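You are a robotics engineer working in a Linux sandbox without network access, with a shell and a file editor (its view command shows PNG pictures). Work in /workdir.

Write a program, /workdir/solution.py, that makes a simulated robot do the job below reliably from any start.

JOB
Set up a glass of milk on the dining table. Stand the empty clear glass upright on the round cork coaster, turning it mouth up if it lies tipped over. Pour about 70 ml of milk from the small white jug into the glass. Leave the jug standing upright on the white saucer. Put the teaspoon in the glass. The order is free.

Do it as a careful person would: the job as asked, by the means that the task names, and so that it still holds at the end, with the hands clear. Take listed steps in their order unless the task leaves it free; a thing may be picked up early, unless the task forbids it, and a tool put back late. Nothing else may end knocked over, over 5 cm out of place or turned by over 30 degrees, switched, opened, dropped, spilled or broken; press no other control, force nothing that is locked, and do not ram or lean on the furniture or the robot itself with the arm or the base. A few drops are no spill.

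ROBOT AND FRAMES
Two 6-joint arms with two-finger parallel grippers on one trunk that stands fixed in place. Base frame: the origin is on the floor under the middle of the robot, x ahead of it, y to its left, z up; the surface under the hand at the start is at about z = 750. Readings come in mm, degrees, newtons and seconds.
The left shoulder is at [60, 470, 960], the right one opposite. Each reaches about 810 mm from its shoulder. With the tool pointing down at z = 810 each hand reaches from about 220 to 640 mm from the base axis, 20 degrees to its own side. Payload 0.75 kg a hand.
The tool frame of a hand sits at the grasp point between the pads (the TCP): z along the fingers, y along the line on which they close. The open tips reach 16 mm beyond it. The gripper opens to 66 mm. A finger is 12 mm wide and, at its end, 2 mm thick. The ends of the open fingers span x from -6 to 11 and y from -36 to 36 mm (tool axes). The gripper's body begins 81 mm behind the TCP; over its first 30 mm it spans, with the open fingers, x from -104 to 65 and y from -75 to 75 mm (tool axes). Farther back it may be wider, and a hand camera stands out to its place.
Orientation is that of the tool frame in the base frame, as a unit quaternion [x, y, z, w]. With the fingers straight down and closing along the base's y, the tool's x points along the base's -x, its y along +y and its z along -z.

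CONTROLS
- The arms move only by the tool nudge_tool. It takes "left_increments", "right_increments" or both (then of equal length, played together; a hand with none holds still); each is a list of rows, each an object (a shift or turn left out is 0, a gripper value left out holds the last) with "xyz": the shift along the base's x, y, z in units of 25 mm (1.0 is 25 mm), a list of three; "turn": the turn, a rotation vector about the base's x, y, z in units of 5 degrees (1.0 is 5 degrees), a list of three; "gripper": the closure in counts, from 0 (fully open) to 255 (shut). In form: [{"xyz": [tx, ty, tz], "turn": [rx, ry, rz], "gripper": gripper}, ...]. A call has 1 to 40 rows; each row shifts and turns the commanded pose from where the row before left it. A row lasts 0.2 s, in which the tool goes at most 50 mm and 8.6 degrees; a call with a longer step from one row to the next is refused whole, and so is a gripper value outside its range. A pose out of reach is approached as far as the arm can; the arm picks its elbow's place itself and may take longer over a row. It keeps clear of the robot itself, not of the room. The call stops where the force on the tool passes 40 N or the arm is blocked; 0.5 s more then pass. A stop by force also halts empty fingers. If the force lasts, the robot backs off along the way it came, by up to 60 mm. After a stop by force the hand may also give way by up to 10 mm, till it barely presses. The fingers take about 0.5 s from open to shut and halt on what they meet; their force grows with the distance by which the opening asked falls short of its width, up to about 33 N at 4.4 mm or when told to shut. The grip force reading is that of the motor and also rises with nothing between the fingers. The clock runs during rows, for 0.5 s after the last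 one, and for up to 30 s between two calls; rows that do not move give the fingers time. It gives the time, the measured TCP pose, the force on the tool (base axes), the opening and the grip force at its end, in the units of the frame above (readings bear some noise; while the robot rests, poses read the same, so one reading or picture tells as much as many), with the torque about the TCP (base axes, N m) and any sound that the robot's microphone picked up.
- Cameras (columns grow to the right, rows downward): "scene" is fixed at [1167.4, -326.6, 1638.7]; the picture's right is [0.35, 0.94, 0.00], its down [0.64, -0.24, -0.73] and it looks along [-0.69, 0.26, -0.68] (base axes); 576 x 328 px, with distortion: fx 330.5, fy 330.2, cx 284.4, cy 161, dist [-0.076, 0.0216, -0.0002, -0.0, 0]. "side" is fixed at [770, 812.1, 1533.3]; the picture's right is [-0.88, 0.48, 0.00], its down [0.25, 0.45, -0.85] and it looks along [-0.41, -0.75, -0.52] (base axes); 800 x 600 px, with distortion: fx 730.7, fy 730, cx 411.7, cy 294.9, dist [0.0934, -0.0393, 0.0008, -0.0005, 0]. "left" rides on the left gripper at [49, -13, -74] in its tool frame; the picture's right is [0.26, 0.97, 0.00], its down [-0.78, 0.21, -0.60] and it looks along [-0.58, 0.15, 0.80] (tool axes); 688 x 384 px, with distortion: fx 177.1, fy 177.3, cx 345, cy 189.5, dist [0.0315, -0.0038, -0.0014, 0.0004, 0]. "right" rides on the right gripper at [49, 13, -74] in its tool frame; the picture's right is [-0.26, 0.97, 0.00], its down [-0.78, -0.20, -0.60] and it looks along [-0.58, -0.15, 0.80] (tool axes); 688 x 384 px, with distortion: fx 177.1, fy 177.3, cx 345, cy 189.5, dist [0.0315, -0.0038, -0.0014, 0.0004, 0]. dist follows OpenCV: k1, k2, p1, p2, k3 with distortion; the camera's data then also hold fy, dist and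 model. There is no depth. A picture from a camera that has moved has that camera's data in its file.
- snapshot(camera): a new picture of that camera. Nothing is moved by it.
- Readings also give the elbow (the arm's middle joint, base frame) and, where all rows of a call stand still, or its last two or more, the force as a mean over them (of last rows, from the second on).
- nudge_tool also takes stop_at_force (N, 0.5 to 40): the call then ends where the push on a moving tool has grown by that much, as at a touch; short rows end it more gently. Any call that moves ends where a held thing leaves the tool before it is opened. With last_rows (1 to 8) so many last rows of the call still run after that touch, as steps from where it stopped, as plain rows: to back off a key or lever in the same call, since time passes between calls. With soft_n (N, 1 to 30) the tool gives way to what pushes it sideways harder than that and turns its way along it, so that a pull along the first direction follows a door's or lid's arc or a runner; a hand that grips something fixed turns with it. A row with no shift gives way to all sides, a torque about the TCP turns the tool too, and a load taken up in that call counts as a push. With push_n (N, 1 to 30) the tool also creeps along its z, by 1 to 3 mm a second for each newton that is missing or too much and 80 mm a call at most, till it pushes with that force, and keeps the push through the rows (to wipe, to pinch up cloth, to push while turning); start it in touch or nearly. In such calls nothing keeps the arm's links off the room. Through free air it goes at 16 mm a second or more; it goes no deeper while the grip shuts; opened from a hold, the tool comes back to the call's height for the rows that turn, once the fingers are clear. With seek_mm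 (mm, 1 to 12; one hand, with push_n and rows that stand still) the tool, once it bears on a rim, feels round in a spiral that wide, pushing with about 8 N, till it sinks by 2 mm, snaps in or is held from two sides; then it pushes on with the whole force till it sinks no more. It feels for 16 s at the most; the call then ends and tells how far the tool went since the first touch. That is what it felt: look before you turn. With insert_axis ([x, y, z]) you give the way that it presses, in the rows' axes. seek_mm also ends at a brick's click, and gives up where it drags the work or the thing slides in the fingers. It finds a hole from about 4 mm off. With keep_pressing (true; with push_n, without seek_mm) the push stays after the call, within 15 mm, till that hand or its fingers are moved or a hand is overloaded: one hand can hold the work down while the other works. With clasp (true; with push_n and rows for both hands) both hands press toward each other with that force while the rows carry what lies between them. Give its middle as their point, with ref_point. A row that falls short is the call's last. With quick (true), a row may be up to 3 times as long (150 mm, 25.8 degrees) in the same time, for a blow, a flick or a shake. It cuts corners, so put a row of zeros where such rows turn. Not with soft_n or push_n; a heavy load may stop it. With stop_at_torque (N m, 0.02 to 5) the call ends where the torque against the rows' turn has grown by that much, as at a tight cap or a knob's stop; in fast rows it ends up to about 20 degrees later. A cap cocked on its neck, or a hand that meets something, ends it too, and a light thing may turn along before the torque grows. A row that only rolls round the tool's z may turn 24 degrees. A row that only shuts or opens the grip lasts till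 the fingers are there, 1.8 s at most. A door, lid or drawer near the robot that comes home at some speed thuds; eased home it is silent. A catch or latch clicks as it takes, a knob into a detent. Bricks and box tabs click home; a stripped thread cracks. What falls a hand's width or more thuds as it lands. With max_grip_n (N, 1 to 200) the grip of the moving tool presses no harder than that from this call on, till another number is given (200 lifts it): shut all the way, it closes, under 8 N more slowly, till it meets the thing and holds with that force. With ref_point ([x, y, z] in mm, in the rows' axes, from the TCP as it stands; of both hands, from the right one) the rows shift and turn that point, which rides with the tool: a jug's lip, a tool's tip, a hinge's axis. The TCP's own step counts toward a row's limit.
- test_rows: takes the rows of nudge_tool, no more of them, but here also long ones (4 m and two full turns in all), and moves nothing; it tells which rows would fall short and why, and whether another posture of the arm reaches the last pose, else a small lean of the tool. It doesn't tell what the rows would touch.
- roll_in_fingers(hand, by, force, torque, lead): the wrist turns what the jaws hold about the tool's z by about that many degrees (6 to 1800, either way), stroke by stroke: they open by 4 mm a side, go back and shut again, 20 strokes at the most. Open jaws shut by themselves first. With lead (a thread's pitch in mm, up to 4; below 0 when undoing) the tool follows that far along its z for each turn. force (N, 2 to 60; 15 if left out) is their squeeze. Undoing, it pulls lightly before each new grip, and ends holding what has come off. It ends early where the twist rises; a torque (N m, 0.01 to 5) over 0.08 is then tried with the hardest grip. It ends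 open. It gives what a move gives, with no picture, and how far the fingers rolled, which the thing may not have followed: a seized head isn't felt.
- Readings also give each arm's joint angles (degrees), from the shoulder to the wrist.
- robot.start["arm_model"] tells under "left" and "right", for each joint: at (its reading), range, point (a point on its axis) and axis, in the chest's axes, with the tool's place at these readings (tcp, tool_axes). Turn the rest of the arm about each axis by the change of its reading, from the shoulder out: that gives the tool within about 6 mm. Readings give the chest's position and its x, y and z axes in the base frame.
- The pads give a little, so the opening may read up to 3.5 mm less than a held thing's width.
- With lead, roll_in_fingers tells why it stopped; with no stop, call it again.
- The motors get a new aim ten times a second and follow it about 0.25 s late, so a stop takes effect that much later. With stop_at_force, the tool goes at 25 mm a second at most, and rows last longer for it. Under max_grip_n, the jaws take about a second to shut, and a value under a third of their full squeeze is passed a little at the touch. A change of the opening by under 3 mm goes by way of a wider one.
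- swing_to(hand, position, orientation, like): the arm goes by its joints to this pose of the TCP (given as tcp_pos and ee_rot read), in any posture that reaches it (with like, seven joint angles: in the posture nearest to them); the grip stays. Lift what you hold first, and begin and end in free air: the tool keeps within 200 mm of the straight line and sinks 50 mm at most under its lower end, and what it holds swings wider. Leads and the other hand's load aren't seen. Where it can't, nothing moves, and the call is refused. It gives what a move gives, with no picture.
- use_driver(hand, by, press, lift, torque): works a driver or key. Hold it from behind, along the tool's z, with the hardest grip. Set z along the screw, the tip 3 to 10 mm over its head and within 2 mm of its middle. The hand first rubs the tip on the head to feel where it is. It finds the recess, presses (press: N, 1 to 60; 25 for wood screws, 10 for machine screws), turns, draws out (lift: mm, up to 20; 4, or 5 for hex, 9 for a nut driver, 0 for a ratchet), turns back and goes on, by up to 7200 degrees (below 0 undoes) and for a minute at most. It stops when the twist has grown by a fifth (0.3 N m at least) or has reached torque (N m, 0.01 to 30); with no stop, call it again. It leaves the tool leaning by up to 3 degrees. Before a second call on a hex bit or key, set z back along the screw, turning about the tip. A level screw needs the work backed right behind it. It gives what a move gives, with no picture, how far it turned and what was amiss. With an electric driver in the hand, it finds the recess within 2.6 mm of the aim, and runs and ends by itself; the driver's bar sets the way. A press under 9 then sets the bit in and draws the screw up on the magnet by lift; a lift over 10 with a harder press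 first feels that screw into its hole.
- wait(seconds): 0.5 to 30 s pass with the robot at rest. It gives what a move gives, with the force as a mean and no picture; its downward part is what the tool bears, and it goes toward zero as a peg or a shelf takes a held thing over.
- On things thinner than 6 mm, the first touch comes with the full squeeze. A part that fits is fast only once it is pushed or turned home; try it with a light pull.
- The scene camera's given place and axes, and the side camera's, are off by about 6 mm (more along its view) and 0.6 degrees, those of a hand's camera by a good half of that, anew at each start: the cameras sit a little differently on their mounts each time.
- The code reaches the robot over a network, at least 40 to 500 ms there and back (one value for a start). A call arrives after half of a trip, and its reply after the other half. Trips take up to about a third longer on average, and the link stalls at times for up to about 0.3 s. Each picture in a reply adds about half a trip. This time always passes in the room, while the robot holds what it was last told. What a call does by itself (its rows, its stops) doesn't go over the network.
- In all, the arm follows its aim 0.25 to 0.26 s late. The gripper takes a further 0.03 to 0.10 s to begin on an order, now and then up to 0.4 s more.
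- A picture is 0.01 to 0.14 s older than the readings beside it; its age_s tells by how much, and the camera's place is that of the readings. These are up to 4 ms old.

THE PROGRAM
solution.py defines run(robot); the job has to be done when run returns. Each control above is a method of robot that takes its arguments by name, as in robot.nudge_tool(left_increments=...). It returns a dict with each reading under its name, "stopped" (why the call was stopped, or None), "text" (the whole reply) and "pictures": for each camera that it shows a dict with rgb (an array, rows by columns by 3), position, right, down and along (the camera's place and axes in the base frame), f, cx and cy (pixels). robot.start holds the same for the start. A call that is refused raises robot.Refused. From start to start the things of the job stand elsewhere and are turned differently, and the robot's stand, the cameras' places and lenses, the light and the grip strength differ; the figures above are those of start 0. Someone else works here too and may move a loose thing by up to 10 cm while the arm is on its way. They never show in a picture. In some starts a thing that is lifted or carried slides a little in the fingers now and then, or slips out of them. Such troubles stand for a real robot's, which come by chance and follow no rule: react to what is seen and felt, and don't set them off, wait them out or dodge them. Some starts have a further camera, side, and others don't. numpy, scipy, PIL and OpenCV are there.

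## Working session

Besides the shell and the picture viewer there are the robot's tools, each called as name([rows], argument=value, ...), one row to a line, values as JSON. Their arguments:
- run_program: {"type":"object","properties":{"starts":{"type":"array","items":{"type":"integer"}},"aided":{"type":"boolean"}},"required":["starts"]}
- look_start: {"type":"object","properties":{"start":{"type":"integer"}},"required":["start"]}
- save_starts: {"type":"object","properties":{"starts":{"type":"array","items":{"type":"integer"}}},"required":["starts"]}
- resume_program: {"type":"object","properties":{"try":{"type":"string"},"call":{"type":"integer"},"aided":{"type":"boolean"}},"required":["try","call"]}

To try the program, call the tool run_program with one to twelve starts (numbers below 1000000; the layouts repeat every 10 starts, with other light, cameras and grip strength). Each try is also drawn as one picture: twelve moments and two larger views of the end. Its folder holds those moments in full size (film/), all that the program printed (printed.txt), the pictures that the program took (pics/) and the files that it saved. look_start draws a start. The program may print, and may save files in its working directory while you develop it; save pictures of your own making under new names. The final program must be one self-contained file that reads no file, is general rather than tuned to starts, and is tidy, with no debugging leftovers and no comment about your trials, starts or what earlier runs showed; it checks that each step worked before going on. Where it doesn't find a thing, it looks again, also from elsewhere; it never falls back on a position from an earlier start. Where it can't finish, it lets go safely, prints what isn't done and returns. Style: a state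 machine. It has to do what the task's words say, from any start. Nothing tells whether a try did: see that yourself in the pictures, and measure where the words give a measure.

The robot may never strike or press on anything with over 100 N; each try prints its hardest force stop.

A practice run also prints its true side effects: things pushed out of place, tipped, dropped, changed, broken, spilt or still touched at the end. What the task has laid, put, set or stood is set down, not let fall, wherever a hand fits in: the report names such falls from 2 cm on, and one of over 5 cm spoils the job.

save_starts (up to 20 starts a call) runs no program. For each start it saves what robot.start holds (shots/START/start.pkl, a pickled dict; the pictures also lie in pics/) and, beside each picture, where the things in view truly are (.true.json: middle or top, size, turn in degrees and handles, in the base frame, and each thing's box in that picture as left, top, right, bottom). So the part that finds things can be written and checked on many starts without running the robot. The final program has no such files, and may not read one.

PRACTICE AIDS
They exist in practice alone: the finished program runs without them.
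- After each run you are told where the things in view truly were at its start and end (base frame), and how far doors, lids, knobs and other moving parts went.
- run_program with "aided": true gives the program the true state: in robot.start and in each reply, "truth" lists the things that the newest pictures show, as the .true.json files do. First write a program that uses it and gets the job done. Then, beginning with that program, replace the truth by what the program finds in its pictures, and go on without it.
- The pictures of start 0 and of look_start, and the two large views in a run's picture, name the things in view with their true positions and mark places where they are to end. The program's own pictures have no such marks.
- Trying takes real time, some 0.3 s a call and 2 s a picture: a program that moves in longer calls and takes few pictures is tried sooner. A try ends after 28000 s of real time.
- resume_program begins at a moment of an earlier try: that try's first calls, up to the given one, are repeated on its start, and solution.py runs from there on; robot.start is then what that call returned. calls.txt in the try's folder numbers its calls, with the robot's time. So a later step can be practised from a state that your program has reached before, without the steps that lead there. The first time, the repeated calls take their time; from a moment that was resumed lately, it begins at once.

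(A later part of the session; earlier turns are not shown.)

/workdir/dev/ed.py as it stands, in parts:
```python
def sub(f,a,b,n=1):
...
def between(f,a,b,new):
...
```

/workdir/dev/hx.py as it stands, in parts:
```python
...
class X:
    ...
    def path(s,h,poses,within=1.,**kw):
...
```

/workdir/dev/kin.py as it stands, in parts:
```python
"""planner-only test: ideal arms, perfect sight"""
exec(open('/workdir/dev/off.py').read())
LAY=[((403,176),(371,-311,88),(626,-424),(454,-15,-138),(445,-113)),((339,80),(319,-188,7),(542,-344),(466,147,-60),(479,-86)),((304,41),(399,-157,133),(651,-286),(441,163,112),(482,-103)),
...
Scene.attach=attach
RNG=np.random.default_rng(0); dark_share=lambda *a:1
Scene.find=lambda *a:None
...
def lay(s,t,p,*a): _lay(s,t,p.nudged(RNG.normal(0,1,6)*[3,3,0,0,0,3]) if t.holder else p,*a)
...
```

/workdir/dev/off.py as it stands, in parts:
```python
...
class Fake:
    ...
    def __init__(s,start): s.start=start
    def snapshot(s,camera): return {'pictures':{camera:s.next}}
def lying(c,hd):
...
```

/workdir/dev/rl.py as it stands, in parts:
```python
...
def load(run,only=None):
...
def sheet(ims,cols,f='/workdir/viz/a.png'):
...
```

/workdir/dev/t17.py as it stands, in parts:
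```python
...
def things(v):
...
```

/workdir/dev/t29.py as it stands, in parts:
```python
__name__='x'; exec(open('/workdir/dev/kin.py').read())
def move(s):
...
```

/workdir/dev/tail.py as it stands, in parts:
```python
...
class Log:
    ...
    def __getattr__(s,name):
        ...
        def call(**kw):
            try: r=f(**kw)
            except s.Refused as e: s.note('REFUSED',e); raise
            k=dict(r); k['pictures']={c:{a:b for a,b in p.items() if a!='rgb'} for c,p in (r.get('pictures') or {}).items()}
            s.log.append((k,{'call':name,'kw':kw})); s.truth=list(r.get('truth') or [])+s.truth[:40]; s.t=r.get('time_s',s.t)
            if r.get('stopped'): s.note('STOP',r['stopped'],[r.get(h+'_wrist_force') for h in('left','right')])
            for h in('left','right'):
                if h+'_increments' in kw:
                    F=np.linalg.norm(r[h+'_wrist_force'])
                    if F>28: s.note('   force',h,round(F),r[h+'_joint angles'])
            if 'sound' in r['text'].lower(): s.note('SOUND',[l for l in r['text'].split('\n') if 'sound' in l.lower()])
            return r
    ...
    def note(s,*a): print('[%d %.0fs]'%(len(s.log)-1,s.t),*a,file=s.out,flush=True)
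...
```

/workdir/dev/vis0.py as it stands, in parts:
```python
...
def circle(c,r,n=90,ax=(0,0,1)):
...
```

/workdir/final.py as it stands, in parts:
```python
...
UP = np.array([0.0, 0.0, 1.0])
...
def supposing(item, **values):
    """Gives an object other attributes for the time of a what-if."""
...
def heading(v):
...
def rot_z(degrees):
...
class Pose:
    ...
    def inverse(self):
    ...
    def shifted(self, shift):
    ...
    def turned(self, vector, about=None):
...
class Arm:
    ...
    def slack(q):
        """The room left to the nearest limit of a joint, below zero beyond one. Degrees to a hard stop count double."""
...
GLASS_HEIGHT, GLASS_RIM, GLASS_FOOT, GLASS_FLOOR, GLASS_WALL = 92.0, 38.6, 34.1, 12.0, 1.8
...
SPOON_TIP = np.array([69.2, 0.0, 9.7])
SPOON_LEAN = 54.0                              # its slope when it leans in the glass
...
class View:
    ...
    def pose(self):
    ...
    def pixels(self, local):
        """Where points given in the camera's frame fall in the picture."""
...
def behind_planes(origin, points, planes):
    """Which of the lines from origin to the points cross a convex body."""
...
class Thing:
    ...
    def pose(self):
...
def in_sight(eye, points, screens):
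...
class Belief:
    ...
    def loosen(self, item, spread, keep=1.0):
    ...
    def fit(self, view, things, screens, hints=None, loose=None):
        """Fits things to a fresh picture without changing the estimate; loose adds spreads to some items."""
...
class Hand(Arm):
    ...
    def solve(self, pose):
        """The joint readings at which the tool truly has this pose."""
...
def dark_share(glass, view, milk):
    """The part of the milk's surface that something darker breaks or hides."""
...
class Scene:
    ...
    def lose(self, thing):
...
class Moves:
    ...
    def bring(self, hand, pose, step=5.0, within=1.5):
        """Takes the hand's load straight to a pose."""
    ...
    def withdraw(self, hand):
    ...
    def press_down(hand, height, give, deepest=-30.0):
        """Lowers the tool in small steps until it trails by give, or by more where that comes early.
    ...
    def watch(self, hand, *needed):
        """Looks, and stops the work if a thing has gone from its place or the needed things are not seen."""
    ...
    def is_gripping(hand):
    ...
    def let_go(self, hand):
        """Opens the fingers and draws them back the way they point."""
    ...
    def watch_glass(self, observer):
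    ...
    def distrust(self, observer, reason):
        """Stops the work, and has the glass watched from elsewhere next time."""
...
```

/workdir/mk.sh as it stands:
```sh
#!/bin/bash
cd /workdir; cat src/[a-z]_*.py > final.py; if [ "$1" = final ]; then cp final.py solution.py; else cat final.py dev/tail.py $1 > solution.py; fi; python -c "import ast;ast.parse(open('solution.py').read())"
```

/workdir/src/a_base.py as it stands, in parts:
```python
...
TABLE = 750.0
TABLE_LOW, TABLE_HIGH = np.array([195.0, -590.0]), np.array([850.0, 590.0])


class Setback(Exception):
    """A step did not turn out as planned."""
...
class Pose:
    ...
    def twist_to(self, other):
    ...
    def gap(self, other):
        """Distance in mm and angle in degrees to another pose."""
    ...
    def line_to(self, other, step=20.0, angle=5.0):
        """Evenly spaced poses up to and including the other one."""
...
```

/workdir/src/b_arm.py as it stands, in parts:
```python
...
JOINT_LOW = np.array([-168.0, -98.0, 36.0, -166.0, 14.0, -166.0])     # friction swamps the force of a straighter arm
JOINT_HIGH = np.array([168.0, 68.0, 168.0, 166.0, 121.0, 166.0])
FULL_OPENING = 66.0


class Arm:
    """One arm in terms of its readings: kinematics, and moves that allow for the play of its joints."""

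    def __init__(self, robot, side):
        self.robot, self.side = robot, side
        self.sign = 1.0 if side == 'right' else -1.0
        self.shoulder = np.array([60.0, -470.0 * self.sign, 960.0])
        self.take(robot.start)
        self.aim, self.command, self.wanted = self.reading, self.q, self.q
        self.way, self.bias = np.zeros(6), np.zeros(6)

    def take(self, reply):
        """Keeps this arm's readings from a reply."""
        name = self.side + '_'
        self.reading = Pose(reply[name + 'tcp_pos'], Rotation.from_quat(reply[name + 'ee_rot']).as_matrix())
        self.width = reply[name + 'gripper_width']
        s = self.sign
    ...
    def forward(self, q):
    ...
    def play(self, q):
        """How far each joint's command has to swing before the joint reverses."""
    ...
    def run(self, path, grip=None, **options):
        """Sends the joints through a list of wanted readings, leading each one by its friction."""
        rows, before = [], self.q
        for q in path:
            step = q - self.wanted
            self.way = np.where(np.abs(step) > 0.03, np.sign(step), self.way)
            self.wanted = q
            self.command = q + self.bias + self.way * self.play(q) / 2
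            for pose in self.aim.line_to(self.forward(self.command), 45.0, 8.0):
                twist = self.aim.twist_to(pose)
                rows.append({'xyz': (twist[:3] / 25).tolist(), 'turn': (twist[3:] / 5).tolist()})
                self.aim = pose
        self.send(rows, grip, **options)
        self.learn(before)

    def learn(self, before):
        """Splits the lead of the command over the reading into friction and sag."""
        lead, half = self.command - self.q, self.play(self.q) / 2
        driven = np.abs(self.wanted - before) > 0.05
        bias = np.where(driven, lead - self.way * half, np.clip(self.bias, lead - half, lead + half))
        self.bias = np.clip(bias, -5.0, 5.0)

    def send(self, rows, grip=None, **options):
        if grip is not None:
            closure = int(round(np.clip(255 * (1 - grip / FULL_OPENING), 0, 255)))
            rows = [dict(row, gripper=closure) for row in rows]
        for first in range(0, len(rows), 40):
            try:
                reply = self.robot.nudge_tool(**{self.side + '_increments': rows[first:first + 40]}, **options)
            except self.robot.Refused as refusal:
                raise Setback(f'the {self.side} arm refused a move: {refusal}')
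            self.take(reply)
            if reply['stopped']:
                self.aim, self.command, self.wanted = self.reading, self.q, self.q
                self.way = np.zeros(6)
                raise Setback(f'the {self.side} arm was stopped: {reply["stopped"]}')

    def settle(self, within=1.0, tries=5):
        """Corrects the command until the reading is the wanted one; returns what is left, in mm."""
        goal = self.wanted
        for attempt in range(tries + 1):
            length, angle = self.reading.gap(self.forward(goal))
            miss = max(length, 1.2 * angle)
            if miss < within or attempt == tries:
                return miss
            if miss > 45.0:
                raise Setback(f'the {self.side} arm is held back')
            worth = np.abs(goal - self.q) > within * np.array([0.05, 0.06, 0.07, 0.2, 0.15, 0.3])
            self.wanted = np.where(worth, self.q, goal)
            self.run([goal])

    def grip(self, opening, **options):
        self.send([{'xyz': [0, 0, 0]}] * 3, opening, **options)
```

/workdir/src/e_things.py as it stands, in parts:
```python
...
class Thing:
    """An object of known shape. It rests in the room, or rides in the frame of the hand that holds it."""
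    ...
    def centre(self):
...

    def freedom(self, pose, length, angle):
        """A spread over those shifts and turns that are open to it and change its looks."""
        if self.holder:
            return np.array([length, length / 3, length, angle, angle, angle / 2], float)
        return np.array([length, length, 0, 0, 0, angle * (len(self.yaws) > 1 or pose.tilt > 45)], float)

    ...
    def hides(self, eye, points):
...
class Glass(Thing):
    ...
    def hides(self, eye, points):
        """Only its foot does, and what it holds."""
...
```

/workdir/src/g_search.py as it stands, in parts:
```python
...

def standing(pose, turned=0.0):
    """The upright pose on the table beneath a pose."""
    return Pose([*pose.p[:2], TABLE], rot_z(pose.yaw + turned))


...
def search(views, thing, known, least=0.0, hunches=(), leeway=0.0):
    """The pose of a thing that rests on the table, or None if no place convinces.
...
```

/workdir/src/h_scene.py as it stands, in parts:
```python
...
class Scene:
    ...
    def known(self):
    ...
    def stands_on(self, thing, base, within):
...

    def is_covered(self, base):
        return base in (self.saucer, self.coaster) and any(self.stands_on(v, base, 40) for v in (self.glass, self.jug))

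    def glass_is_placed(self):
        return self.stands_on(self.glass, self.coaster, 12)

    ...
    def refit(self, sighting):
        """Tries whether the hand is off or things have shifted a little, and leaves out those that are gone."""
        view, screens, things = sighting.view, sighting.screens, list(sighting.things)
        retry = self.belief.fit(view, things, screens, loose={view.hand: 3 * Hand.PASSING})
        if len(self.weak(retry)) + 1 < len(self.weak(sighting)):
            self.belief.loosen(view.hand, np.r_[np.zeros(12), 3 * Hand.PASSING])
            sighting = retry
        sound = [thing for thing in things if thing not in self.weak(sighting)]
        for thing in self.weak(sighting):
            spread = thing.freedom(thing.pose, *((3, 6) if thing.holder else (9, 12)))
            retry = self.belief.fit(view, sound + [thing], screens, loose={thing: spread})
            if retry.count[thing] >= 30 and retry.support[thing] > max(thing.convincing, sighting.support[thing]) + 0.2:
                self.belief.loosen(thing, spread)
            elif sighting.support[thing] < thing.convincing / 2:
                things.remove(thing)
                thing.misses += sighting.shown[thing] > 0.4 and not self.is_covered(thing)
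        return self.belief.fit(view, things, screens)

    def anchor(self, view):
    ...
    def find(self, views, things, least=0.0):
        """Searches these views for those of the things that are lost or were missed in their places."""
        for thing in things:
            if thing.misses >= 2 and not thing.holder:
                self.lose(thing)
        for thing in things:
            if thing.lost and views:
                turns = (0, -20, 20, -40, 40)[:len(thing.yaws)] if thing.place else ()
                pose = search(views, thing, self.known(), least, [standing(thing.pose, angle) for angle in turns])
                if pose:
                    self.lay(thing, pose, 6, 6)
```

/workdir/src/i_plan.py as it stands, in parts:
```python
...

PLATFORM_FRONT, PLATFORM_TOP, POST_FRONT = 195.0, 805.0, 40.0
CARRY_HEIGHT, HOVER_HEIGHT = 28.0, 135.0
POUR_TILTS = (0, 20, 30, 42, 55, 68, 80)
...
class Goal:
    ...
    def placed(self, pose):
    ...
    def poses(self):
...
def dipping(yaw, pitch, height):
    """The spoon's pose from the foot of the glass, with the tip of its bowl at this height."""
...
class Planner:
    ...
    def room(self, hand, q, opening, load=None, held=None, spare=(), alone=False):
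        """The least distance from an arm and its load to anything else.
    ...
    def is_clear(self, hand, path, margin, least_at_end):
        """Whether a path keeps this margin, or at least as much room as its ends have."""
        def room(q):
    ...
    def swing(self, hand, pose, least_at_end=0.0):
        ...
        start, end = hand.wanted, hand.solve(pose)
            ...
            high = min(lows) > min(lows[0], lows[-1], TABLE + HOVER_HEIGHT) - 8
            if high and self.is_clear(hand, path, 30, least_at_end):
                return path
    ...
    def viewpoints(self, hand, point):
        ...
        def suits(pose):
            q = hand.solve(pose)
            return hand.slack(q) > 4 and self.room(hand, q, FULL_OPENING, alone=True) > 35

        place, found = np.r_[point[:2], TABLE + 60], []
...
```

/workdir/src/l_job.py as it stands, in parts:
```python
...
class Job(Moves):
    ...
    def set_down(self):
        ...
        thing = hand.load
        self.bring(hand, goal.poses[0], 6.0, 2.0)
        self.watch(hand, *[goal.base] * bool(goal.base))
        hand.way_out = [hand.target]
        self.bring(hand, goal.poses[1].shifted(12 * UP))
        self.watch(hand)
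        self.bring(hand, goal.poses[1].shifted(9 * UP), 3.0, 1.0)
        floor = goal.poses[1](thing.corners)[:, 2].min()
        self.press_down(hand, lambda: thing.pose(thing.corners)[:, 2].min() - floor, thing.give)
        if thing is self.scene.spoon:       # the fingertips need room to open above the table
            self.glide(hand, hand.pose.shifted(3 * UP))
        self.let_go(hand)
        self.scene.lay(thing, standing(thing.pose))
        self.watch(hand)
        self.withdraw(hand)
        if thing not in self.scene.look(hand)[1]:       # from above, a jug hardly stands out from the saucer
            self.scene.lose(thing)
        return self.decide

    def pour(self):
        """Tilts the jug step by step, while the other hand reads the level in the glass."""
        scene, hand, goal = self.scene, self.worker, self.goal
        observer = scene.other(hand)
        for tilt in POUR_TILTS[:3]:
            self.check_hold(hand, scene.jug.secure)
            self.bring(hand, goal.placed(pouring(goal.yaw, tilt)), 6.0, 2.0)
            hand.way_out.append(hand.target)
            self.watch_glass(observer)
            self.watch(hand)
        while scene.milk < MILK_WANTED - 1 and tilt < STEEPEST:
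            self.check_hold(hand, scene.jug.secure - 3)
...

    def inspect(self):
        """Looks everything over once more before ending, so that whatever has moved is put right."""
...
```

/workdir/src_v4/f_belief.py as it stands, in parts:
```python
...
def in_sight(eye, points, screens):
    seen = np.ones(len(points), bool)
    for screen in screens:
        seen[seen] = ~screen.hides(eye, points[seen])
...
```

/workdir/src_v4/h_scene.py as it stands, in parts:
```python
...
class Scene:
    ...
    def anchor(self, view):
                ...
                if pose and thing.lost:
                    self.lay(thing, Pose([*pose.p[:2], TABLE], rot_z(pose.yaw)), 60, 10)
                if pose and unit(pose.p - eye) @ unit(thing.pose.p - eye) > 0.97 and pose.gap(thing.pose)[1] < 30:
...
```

View /workdir/viz/a.png

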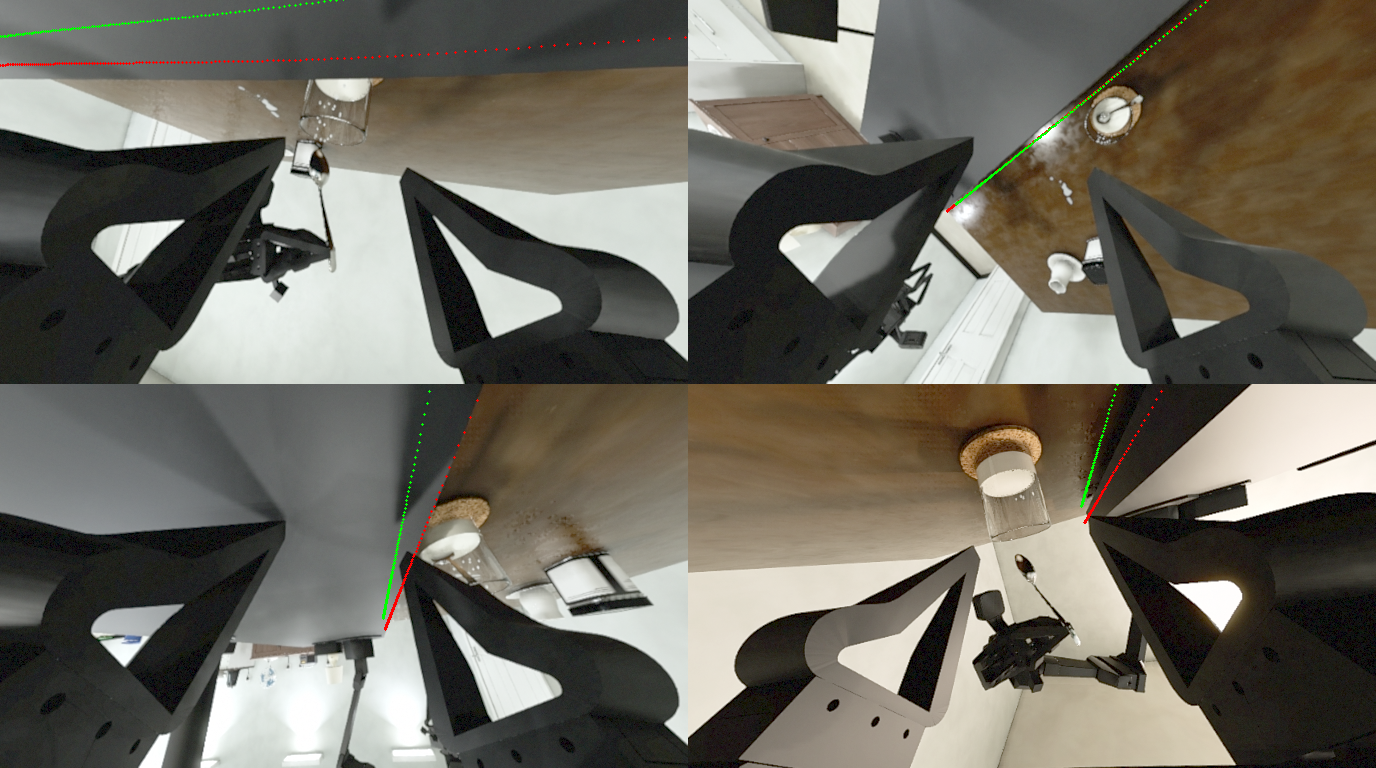

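```bash
cd /workdir && cat > dev/t28.py <<'E'
exec(open('/workdir/dev/rl.py').read())
ims=[]
for run,ns in (('017_start87',[613,680,662,637,717]),('017_start78',[356]),('017_start83',[445]),('017_start77',[499])):
  for v in load(run,ns):
    im=(255*(v.rgb/255.)**.4).astype(np.uint8)[...,::-1].copy()
    for X,col in ((np.linspace([180,-600,830],[180,600,830],120),(0,0,255)),(np.linspace([180,-600,750],[180,600,750],120),(0,255,0))):
        c=v.pose.inverse()(X); 
        for u in v.pixels(c[c[:,2]>15]): cv2.circle(im,tuple(u.astype(int)),1,col,-1)
    print(v.n,v.pose.p); ims.append(im)
sheet(ims,2)
E
python dev/t28.py
```

```text
613 [ 60.41 214.54 925.27]
637 [357.85 359.53 920.59]
662 [ 201.42  188.68 1210.58]
680 [137.01 349.98 899.03]
717 [153.28 357.12 904.93]
356 [267.17 -60.75 882.84]
445 [351.08 185.84 881.32]
499 [285.29 335.79 933.87]
```

View /workdir/viz/a.png

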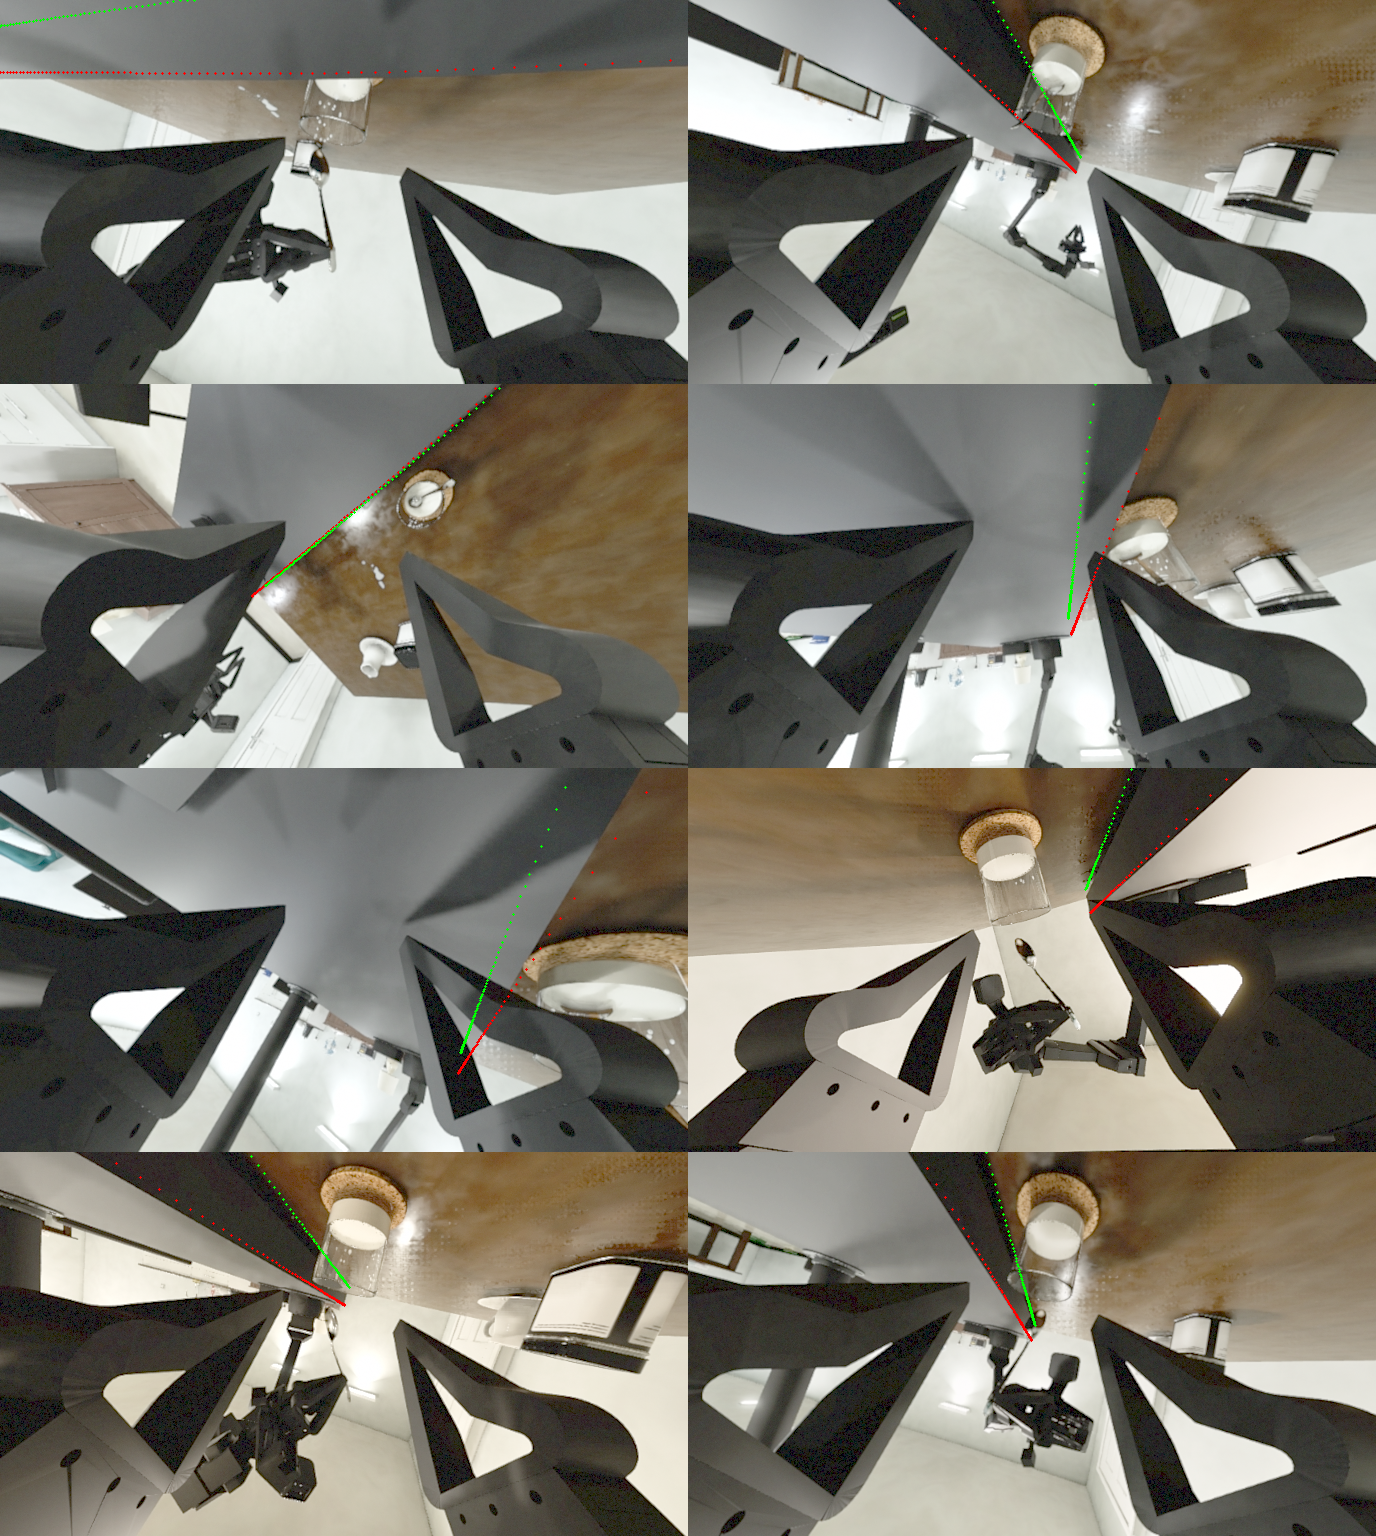

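```bash
cd /workdir && cp -r src src_v5 && cat > /tmp/e1.py <<'E'
exec(open('/workdir/dev/ed.py').read())
sub('a_base.py',"np.array([850.0, 590.0])\n","np.array([850.0, 590.0])\nPLATFORM_FRONT, PLATFORM_TOP, POST_FRONT = 185.0, 842.0, 40.0       # the robot's own body\n")
sub('i_plan.py',"PLATFORM_FRONT, PLATFORM_TOP, POST_FRONT = 195.0, 805.0, 40.0\n","")
sub('f_belief.py',"    seen = np.ones(len(points), bool)\n    for screen","    seen = ~behind_planes(eye, points, np.array([[1, 0, 0, -PLATFORM_FRONT], [0, 0, 1, -PLATFORM_TOP]]))\n    for screen")
sub('b_arm.py',"[168.0, 68.0, 168.0,","[168.0, 68.0, 140.0,")
sub('b_arm.py',"FULL_OPENING = 66.0\n","""FULL_OPENING = 66.0


def as_rows(poses):
    twists = [a.twist_to(b) for a, b in zip(poses, poses[1:])]
    return [{'xyz': (twist[:3] / 25).tolist(), 'turn': (twist[3:] / 5).tolist()} for twist in twists]
""")
sub('b_arm.py',"""        self.aim, self.command, self.wanted = self.reading, self.q, self.q
        self.way, self.bias = np.zeros(6), np.zeros(6)
""","""        self.bias = np.zeros(6)
        self.start_from(self.q)

    def start_from(self, command):
        \"\"\"Takes the robot to be holding this command, and the present reading to be the wanted one.\"\"\"
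        self.aim, self.command, self.wanted, self.way = self.forward(command), command, self.q, np.zeros(6)
""")
between('b_arm.py',"        rows, before = [], self.q","    def learn","""        poses, before = [self.aim], self.q
        for q in path:
            step = q - self.wanted
            self.way = np.where(np.abs(step) > 0.03, np.sign(step), self.way)
            self.wanted = q
            self.command = q + self.bias + self.way * self.play(q) / 2
            poses += poses[-1].line_to(self.forward(self.command), 45.0, 8.0)
        self.aim = poses[-1]
        self.send(as_rows(poses), grip, **options)
        self.learn(before)

""")
between('b_arm.py',"        for first in range(0, len(rows), 40):","    def settle","""        for first in range(0, len(rows), 40):
            reply = self.call(self.robot.nudge_tool, rows[first:first + 40], **options)
            self.take(reply)
            if reply['stopped']:
                self.start_from(self.q)
                raise Setback(f'the {self.side} arm was stopped: {reply["stopped"]}')
            if 'out of reach' in reply['text']:
                left = self.reading.gap(self.forward(self.wanted))[0]
                self.start_from(self.q + self.bias)
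                if left > 25.0:
                    raise Setback(f'the {self.side} arm fell short')
                break

    def call(self, control, rows, **options):
        try:
            return control(**{self.side + '_increments': rows}, **options)
        except self.robot.Refused as refusal:
            raise Setback(f'the {self.side} arm refused a move: {refusal}')

    def can_follow(self, path):
        \"\"\"Asks the robot whether the arm keeps clear of its body along a path.\"\"\"
        stations = [stretch[-1] for stretch in np.array_split(path, min(len(path), 40))]
        rows = as_rows([self.aim] + [self.forward(q + self.bias) for q in stations])
        return 'fall short' not in self.call(self.robot.test_rows, rows)['text']

""")
sub('i_plan.py',"if high and self.is_clear(hand, path, 30, least_at_end):","if high and self.is_clear(hand, path, 30, least_at_end) and hand.can_follow(path):")
E
python /tmp/e1.py; grep -n "grip=\|grip, \*\*\|\.run(" src/*.py | cut -c1-140
```

```text
src/b_arm.py:79:    def run(self, path, grip=None, **options):
src/b_arm.py:89:        self.send(as_rows(poses), grip, **options)
src/b_arm.py:99:    def send(self, rows, grip=None, **options):
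src/b_arm.py:140:            self.run([goal])
src/k_moves.py:22:        hand.run(self.planner.swing(hand, pose, least_at_end))
src/k_moves.py:30:        hand.run(path)
src/k_moves.py:44:            hand.run(stretch)
src/k_moves.py:83:            hand.run([hand.solve(pose)])
src/k_moves.py:132:        hand.run(way)
src/l_job.py:314:    Job(robot).run()
```

```bash
cd /workdir && cat > /tmp/e2.py <<'E'
exec(open('/workdir/dev/ed.py').read())
sub('b_arm.py',"def run(self, path, grip=None, **options):","def run(self, path):")
sub('b_arm.py',"self.send(as_rows(poses), grip, **options)","self.send(as_rows(poses))")
between('b_arm.py',"    def send(","        for first in range","    def send(self, rows):\n")
sub('b_arm.py',"rows[first:first + 40], **options)","rows[first:first + 40])")
sub('b_arm.py',"def call(self, control, rows, **options):","def call(self, control, rows):")
sub('b_arm.py',"rows}, **options)","rows})")
between('b_arm.py',"    def grip(",None,"""    def grip(self, opening):
        self.send([{'gripper': round(255 * (1 - opening / FULL_OPENING))}] * 3)
""")
sub('b_arm.py',"[{'gripper': round","[{'xyz': [0, 0, 0], 'gripper': round")

sub('e_things.py',"""    def freedom(self,""","""    def turnings(self, pose):
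        \"\"\"A resting pose, and turned ones from which a fit may find a better heading.\"\"\"
        return [pose.turned(angle * UP) for angle in (0, -20, 20, -40, 40)[:len(self.yaws)]]

    def freedom(self,""")
between('h_scene.py',"                turns = (0, -20","                if pose:","""                hunches = thing.turnings(standing(thing.pose)) if thing.place else ()
                pose = search(views, thing, self.known(), least, hunches)
""")
sub('g_search.py',"def standing(pose, turned=0.0):","def standing(pose):")
sub('g_search.py',"rot_z(pose.yaw + turned))","rot_z(pose.yaw))")
between('h_scene.py',"            retry = self.belief.fit(view, sound + [thing]","        return self.belief.fit(view, things, screens)\n","""            retries = []
            for place in [thing.place] if thing.holder else thing.turnings(thing.place):
                with supposing(thing, place=place):
                    retry = self.belief.fit(view, sound + [thing], screens, loose={thing: spread})
                retries.append((retry.support[thing] * (retry.count[thing] >= 30) - 0.02 * len(retries), place))
            support, place = max(retries, key=lambda entry: entry[0])
            if support > max(thing.convincing, sighting.support[thing]) + 0.2:
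                thing.place = place
                self.belief.loosen(thing, spread)
            elif sighting.support[thing] < thing.convincing / 2:
                things.remove(thing)
                thing.misses += sighting.shown[thing] > 0.4 and not self.is_veiled(thing, view.pose.p)
""")
between('h_scene.py',"    def is_covered","    def glass_is_placed","""    def is_veiled(self, thing, eye):
        \"\"\"Whether a vessel stands on a thing, or the glass distorts the view of it.\"\"\"
        glass = self.glass
        if thing in (self.saucer, self.coaster) and any(self.stands_on(v, thing, 40) for v in (glass, self.jug)):
            return True
        return thing is not glass and not glass.lost and Thing.hides(glass, eye, thing.centre[None])[0]

""")
E
python /tmp/e2.py; grep -n "is_covered\|standing(" src/*.py; grep -n "coast OUT" runs/017_start89/notes.txt | head; grep -n "Setback" runs/017_start89/notes.txt
```

```text
src/g_search.py:72:def standing(pose):
src/h_scene.py:183:                    self.lay(thing, standing(pose), 60, 10)
src/h_scene.py:204:                hunches = thing.turnings(standing(thing.pose)) if thing.place else ()
src/l_job.py:195:        self.scene.lay(thing, standing(thing.pose))
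121:[238 336s]   look r w3.7 1/0.3 sauce 88:1.00(-7,4,0) coast OUT(-7,5,0) jug*r22 108:1.00(1,0,-0 t4/3) glass 93:0.73(0,1,0)
123:[240 338s]   look r w3.7 0/0.1 sauce 94:0.99(-7,4,0) coast OUT(-7,5,0) jug*r22 103:0.91(0,-0,-1 t1/1) glass 126:0.74(0,1,0)
124:[242 340s]   look r w3.7 0/0.1 sauce 98:0.97(-6,4,0) coast OUT(-7,5,0) jug*r22 89:1.00(0,-0,-1 t1/1) glass 109:0.65(0,1,0)
135:[255 372s]   look r w3.7 0/0.0 sauce 91:1.00(-6,3,0) coast OUT(-7,5,0) jug*r22 106:0.99(1,-0,-0 t1/1) glass 136:0.79(1,1,0)
125:[242 340s] PRINT Setback: the coaster is not seen where it was.
```

```bash
cd /workdir && cat > /tmp/e3.py <<'E'
exec(open('/workdir/dev/ed.py').read())
between('l_job.py',"        self.bring(hand, goal.poses[0], 6.0, 2.0)\n        self.watch_glass(observer)\n        self.watch(hand)\n        self.bring(hand, goal.poses[0])","    def inspect","""        self.bring(hand, goal.poses[0], 6.0, 2.0)
        before = dark_share(scene.glass, self.watch_glass(observer), scene.milk)
        self.watch(hand)
        self.bring(hand, goal.poses[0])
        hand.way_out = [hand.target]
        try:
            self.bring(hand, goal.poses[1].shifted(45 * UP))
            self.watch_glass(observer)
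            self.bring(hand, goal.poses[1].shifted(8 * UP))
            self.press_down(hand, lambda: spoon.pose(SPOON_TIP)[2] - goal.poses[1](SPOON_TIP)[2], spoon.give, -5.0)
        except Setback:
            if self.is_gripping(hand):      # a spoon that has slipped out here may well stand in the glass
                raise
        self.check_dipped(observer, before)
        self.let_go(hand)
        scene.lay(spoon, goal.placed(dipping(goal.yaw, SPOON_LEAN, GLASS_FLOOR)))
        spoon.place, spoon.base = scene.glass.pose.inverse() @ spoon.pose, scene.glass
        self.withdraw(hand)
        self.check_dipped(observer, before)
        return self.decide

    def check_dipped(self, observer, before):
        scene = self.scene
        if dark_share(scene.glass, self.watch_glass(observer), scene.milk) < before + 0.015:
            if not scene.spoon.holder:
                scene.lose(scene.spoon)
            self.distrust(observer, 'the teaspoon is not seen in the milk')

""")
sub('i_plan.py',"""            q = hand.solve(pose)
            return hand.slack(q) > 4 and self.room(hand, q, FULL_OPENING, alone=True) > 35
""","""            q, unhidden = hand.solve(pose), in_sight((pose @ hand.mount).p, place[None] - 50 * UP, [])[0]
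            return unhidden and hand.slack(q) > 4 and self.room(hand, q, FULL_OPENING, alone=True) > 35
""")
sub('/workdir/dev/off.py',"    def snapshot(s,camera)","    def test_rows(s,**k): return {'text':'every row is in reach'}\n    def snapshot(s,camera)")
sub('/workdir/dev/tail.py',"            k=dict(r); k['pictures']","            if name=='test_rows':\n                if 'short' in r['text']: s.note('   TEST',r['text'][:150])\n                return r\n            if 'out of reach' in r['text']: s.note('   SHORT',[l for l in r['text'].split('\\n') if 'out of reach' in l][0][:170])\n            k=dict(r); k['pictures']")
sub('/workdir/dev/kin.py',"dark_share=lambda *a:1","_c=itertools.count(); dark_share=lambda *a:next(_c)")
E
python /tmp/e3.py; python dev/t24.py; time dev/kk.sh
```

```text
(626, -424) 52/0.24(60,-55,r157) 45/0.25(60,-10,r133) 45/0.24(60,19,r141) 112/0.50(60,64,r157) 34/0.19 107/0.43 107/0.44 72/0.40 43/0.21 48/0.28 50/0.26 119/0.52
(542, -344) 85/0.40(60,-45,r133) 80/0.37(48,0,r129) 81/0.37(48,29,r150) 122/0.54(60,74,r157) 83/0.39 119/0.49 115/0.48 66/0.37 44/0.29 51/0.25 49/0.21 116/0.50
(651, -286) 55/0.27(60,-43,r51) 40/0.22(60,1,r145) 40/0.22(60,31,r156) 114/0.50(60,76,r157) 71/0.33 63/0.27 71/0.32 78/0.44 40/0.27 27/0.18 69/0.32 88/0.38
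(664, -396) 53/0.25(60,-53,r64) 33/0.18(60,-8,r145) 36/0.20(60,21,r145) 92/0.42(60,66,r157) 51/0.26 60/0.26 62/0.28 69/0.37 54/0.26 25/0.17 39/0.20 117/0.50
(498, -466) 35/0.16(60,-59,r136) 54/0.22(36,-14,r159) 55/0.22(36,15,r159) 112/0.53(60,60,r139) 14/0.09 94/0.37 91/0.36 74/0.40 24/0.11 52/0.24 49/0.24 136/0.58
(543, -270) 83/0.40(60,-38,r128) 79/0.37(48,6,r130) 74/0.36(48,36,r156) 102/0.44(60,81,r157) 95/0.43 123/0.50 86/0.36 49/0.27 51/0.36 65/0.39 89/0.38 106/0.46
(251, 135) left [(60, -120, 929, 108), (36, -90, 985, 126), (24, -45, 1002, 89), (36, -15, 985, 39)]
(300, -30) right [(24, 1, 1002, 58), (48, 46, 960, 58), (48, 76, 960, 103), (60, 121, 929, 74)]
(340, -190) right [(36, -15, 985, 48), (24, 30, 1002, 142), (24, 60, 1002, 142), (60, 105, 929, 116)]
(480, -80) right [(60, -17, 929, 55), (60, 28, 929, 65), (60, 58, 929, 91), (60, 103, 929, 55)]
(560, 30) left [(60, -101, 929, 157), (60, -56, 929, 147), (60, -26, 929, 112), (60, 19, 929, 86)]
(635, 123) left [(60, -91, 929, 157), (60, -46, 929, 157), (60, -16, 929, 133), (60, 29, 929, 123)]
(700, 0) right [(60, 6, 929, 52), (60, 21, 929, 49), (60, 51, 929, 49), (60, 66, 929, 49)]
(400, -350) right [(60, -41, 929, 63), (24, 4, 1002, 148), (24, 34, 1002, 142), (60, 79, 929, 106)]
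(450, 160) left [(60, -98, 929, 157), (48, -53, 960, 116), (48, -23, 960, 112), (60, 22, 929, 45)]

0 OK 15s | r glass e15 b180q99 >rest [290 -50] y90q92 | r jug e25 b-42q93 >pour glass y330q80 >rest saucer y285q57 | l glass e25 b0q69 >rest coaster y120q98 | r spoon e25 x3 c3q67 >rest [440 |0] y240q65 | l spoon e25 x-36 c6q62 >dip glass y255q73
2 OK 12s | r jug e25 b42q97 >rest [ 440 -250] y120q97 | r glass e25 b180q97 >rest [ 290 -100] y90q99 | r jug e25 b42q99 >pour glass y105q67 >rest saucer y135q57 | r glass e25 b0q58 >rest coaster y285q58 | l spoon e25 x-48 c0q69 >dip glass y30q72
4 OK 5s | r jug e25 b42q99 >rest [ 290 -200] y90q99 | r glass e20 b180q98 >rest coaster y105q78 | r jug e25 b-42q79 >pour glass y330q73 >rest saucer y285q83 | l spoon e25 x-48 c0q71 >dip glass y60q78
6 OK 8s | r glass e25 b180q98 >rest [ 390 -100] y90q86 | r jug e25 b42q90 >pour glass y135q72 >rest saucer y105q65 | r glass e25 b0q62 >rest coaster y300q60 | l spoon e16 x6 c13q52 >rest [490  50] y0q61 | l spoon e25 x-36 c6q62 >dip glass y30q68
8 OK 5s | r glass e25 b180q98 >rest [290 -50] y90q83 | r jug e25 b42q87 >pour glass y330q73 >rest saucer y150q57 | l glass e25 b0q71 >rest coaster y120q99 | l spoon e25 x-48 c0q71 >dip glass y30q91
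1 OK 10s | r glass e16 b180q98 >rest [290 -50] y90q92 | r jug e25 b42q92 >pour glass y330q75 >rest saucer y300q69 | l glass e25 b0q69 >rest coaster y105q91 | l spoon e25 x-48 c0q87 >dip glass y195q92
3 OK 15s | r glass e25 b180q98 >rest coaster y105q83 | r jug e25 b-42q71 >pour glass y330q73 >rest saucer y285q60 | l spoon e17 x2 c12q61 >rest [440  50] y90q74 | l spoon e25 x-37 c3q62 >rest [440  50] y90q64 | r spoon e25 x-34 c6q67 >dip glass y150q67
5 OK 6s | r glass e25 b180q99 >rest coaster y90q75 | r jug e25 b-42q77 >pour glass y330q50 >rest saucer y240q53 | l spoon e14 x-12 c12q56 >rest [490 100] y210q81 | l spoon e25 x-36 c6q67 >dip glass y195q72
7 OK 12s | r glass e25 b180q98 >rest [290 -50] y90q89 | r jug e25 b42q90 >pour glass y330q72 >rest saucer y165q58 | l glass e25 b0q70 >rest coaster y105q99 | l spoon e14 x-14 c6q55 >rest [ 340 -100] y150q62 | r spoon e25 x-48 c0q87 >dip glass y300q68
9 OK 6s | r glass e25 b180q98 >rest [ 390 -150] y90q91 | r jug e25 b42q93 >pour glass y330q75 >rest saucer y300q92 | r glass e25 b0q75 >rest coaster y105q59 | l spoon e22 x-48 c0q58 >dip glass y180q70
real	0m50.165s
user	1m9.074s
sys	0m0.142s
```

```bash
cd /workdir && cat dev/kinr.py; cat dev/kins.py; ./mk.sh; awk 'length>120' final.py | head
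```

```text
"""random layouts and random shifts for the planner"""
__name__='x'; exec(open('/workdir/dev/kin.py').read())
def layout(r,wide):
    def move(s):
        while True:
            U=r.uniform
            P={s.coaster:Pose([U(250,410),U(-40,185),750]),s.jug:Pose([U(300,465),U(-350,-150),750],rot_z(U(0,360))),s.saucer:Pose([U(495,665),U(-470,-260),750]),s.spoon:Pose([U(440,640),U(-20,190),750],rot_z(U(0,360))),
               s.glass:lying((479+U(-35,5),-86+U(-45,5)),180+U(-8,8)) if r.random()<.8 else Pose([U(400,500),U(-150,-50),750]),s.tin:Pose([600,-100,750])}
            if wide: t=s.things[r.choice([0,1,2,4,5])]; P[t]=P[t].shifted(U(40,100)*towards(U(0,360)))
            for t in P: t.place=P[t]
            if all(a.distance(b.pose(b.skin)).min()>15 for a in P for b in P if a is not b) and min(t.pose(t.corners)[:,0].min() for t in P)>200: break
        global DESC; DESC=' '.join('%s(%.0f,%.0f,%.0f)'%(t.name[:5],*t.centre[:2],t.pose.yaw if t is not s.glass else t.pose.tilt) for t in P if t is not s.tin)
    return move
if sys.argv[1]=='one':
    k=int(sys.argv[2]); trial(0,layout(np.random.default_rng(k),k%2),True); print(DESC)
else:
  for k in range(int(sys.argv[1]),int(sys.argv[2])):
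    t0=time.time(); import io
    b=io.StringIO()
    with contextlib.redirect_stdout(b): ok,sb,n=trial(0,layout(np.random.default_rng(k),k%2),True)
    import re; q=min(map(int,re.findall(r'q3 (\d+)',b.getvalue())),default=0)
    print(k,'OK' if ok else 'FAILED','sb',sb,'picks',n,'q3',q,'%.0fs'%(time.time()-t0),DESC if not ok or sb else '',flush=True)
"""spoon shifted by the other person"""
__name__='x'; exec(open('/workdir/dev/kin.py').read())
import io,re
for n in map(int,sys.argv[1:]):
    res=[]
    for a in range(0,360,30):
        ok_=[True]
        def move(s):
            s.lay(s.glass,Pose([*s.coaster.pose.p[:2],756])); s.lay(s.jug,Pose([*s.saucer.pose.p[:2],756],rot_z(200))); s.poured=True; s.milk=70
            s.spoon.place=s.spoon.place.shifted(92*towards(a))
            ok_[0]=all(b.distance(s.spoon.pose(s.spoon.skin)).min()>10 for b in s.things if b is not s.spoon)
            global W; W=s.spoon.centre[:2].round()
            if not ok_[0]: raise KeyError
        b=io.StringIO(); t0=time.time()
        try:
            with contextlib.redirect_stdout(b): ok,sb,p=trial(n,move,True)
        except KeyError: res.append('x'); continue
        q=min(map(int,re.findall(r'q3 (\d+)',b.getvalue())),default=0)
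        res.append('%d/%d'%(p,q) if ok else 'FAIL%s'%W)
    print(n,*res,flush=True)
```

```bash
cd /workdir && (timeout 560 python dev/kinr.py 0 40 > /tmp/r1.txt 2>&1 & timeout 560 python dev/kinr.py 40 80 > /tmp/r2.txt 2>&1; wait); cat /tmp/r1.txt /tmp/r2.txt | grep -c " OK sb 0"; cat /tmp/r1.txt /tmp/r2.txt | grep -v " OK sb 0"
```

```text
78
41 FAILED sb 0 picks 4 q3 60 6s coast(491,90,0) jug(331,-199,-54) sauce(554,-363,0) teasp(561,51,-136) glass(478,-114,87)
69 FAILED sb 0 picks 0 q3 0 24s coast(359,125,0) jug(294,-351,-166) sauce(723,-360,0) teasp(619,42,169) glass(466,-88,87)
```

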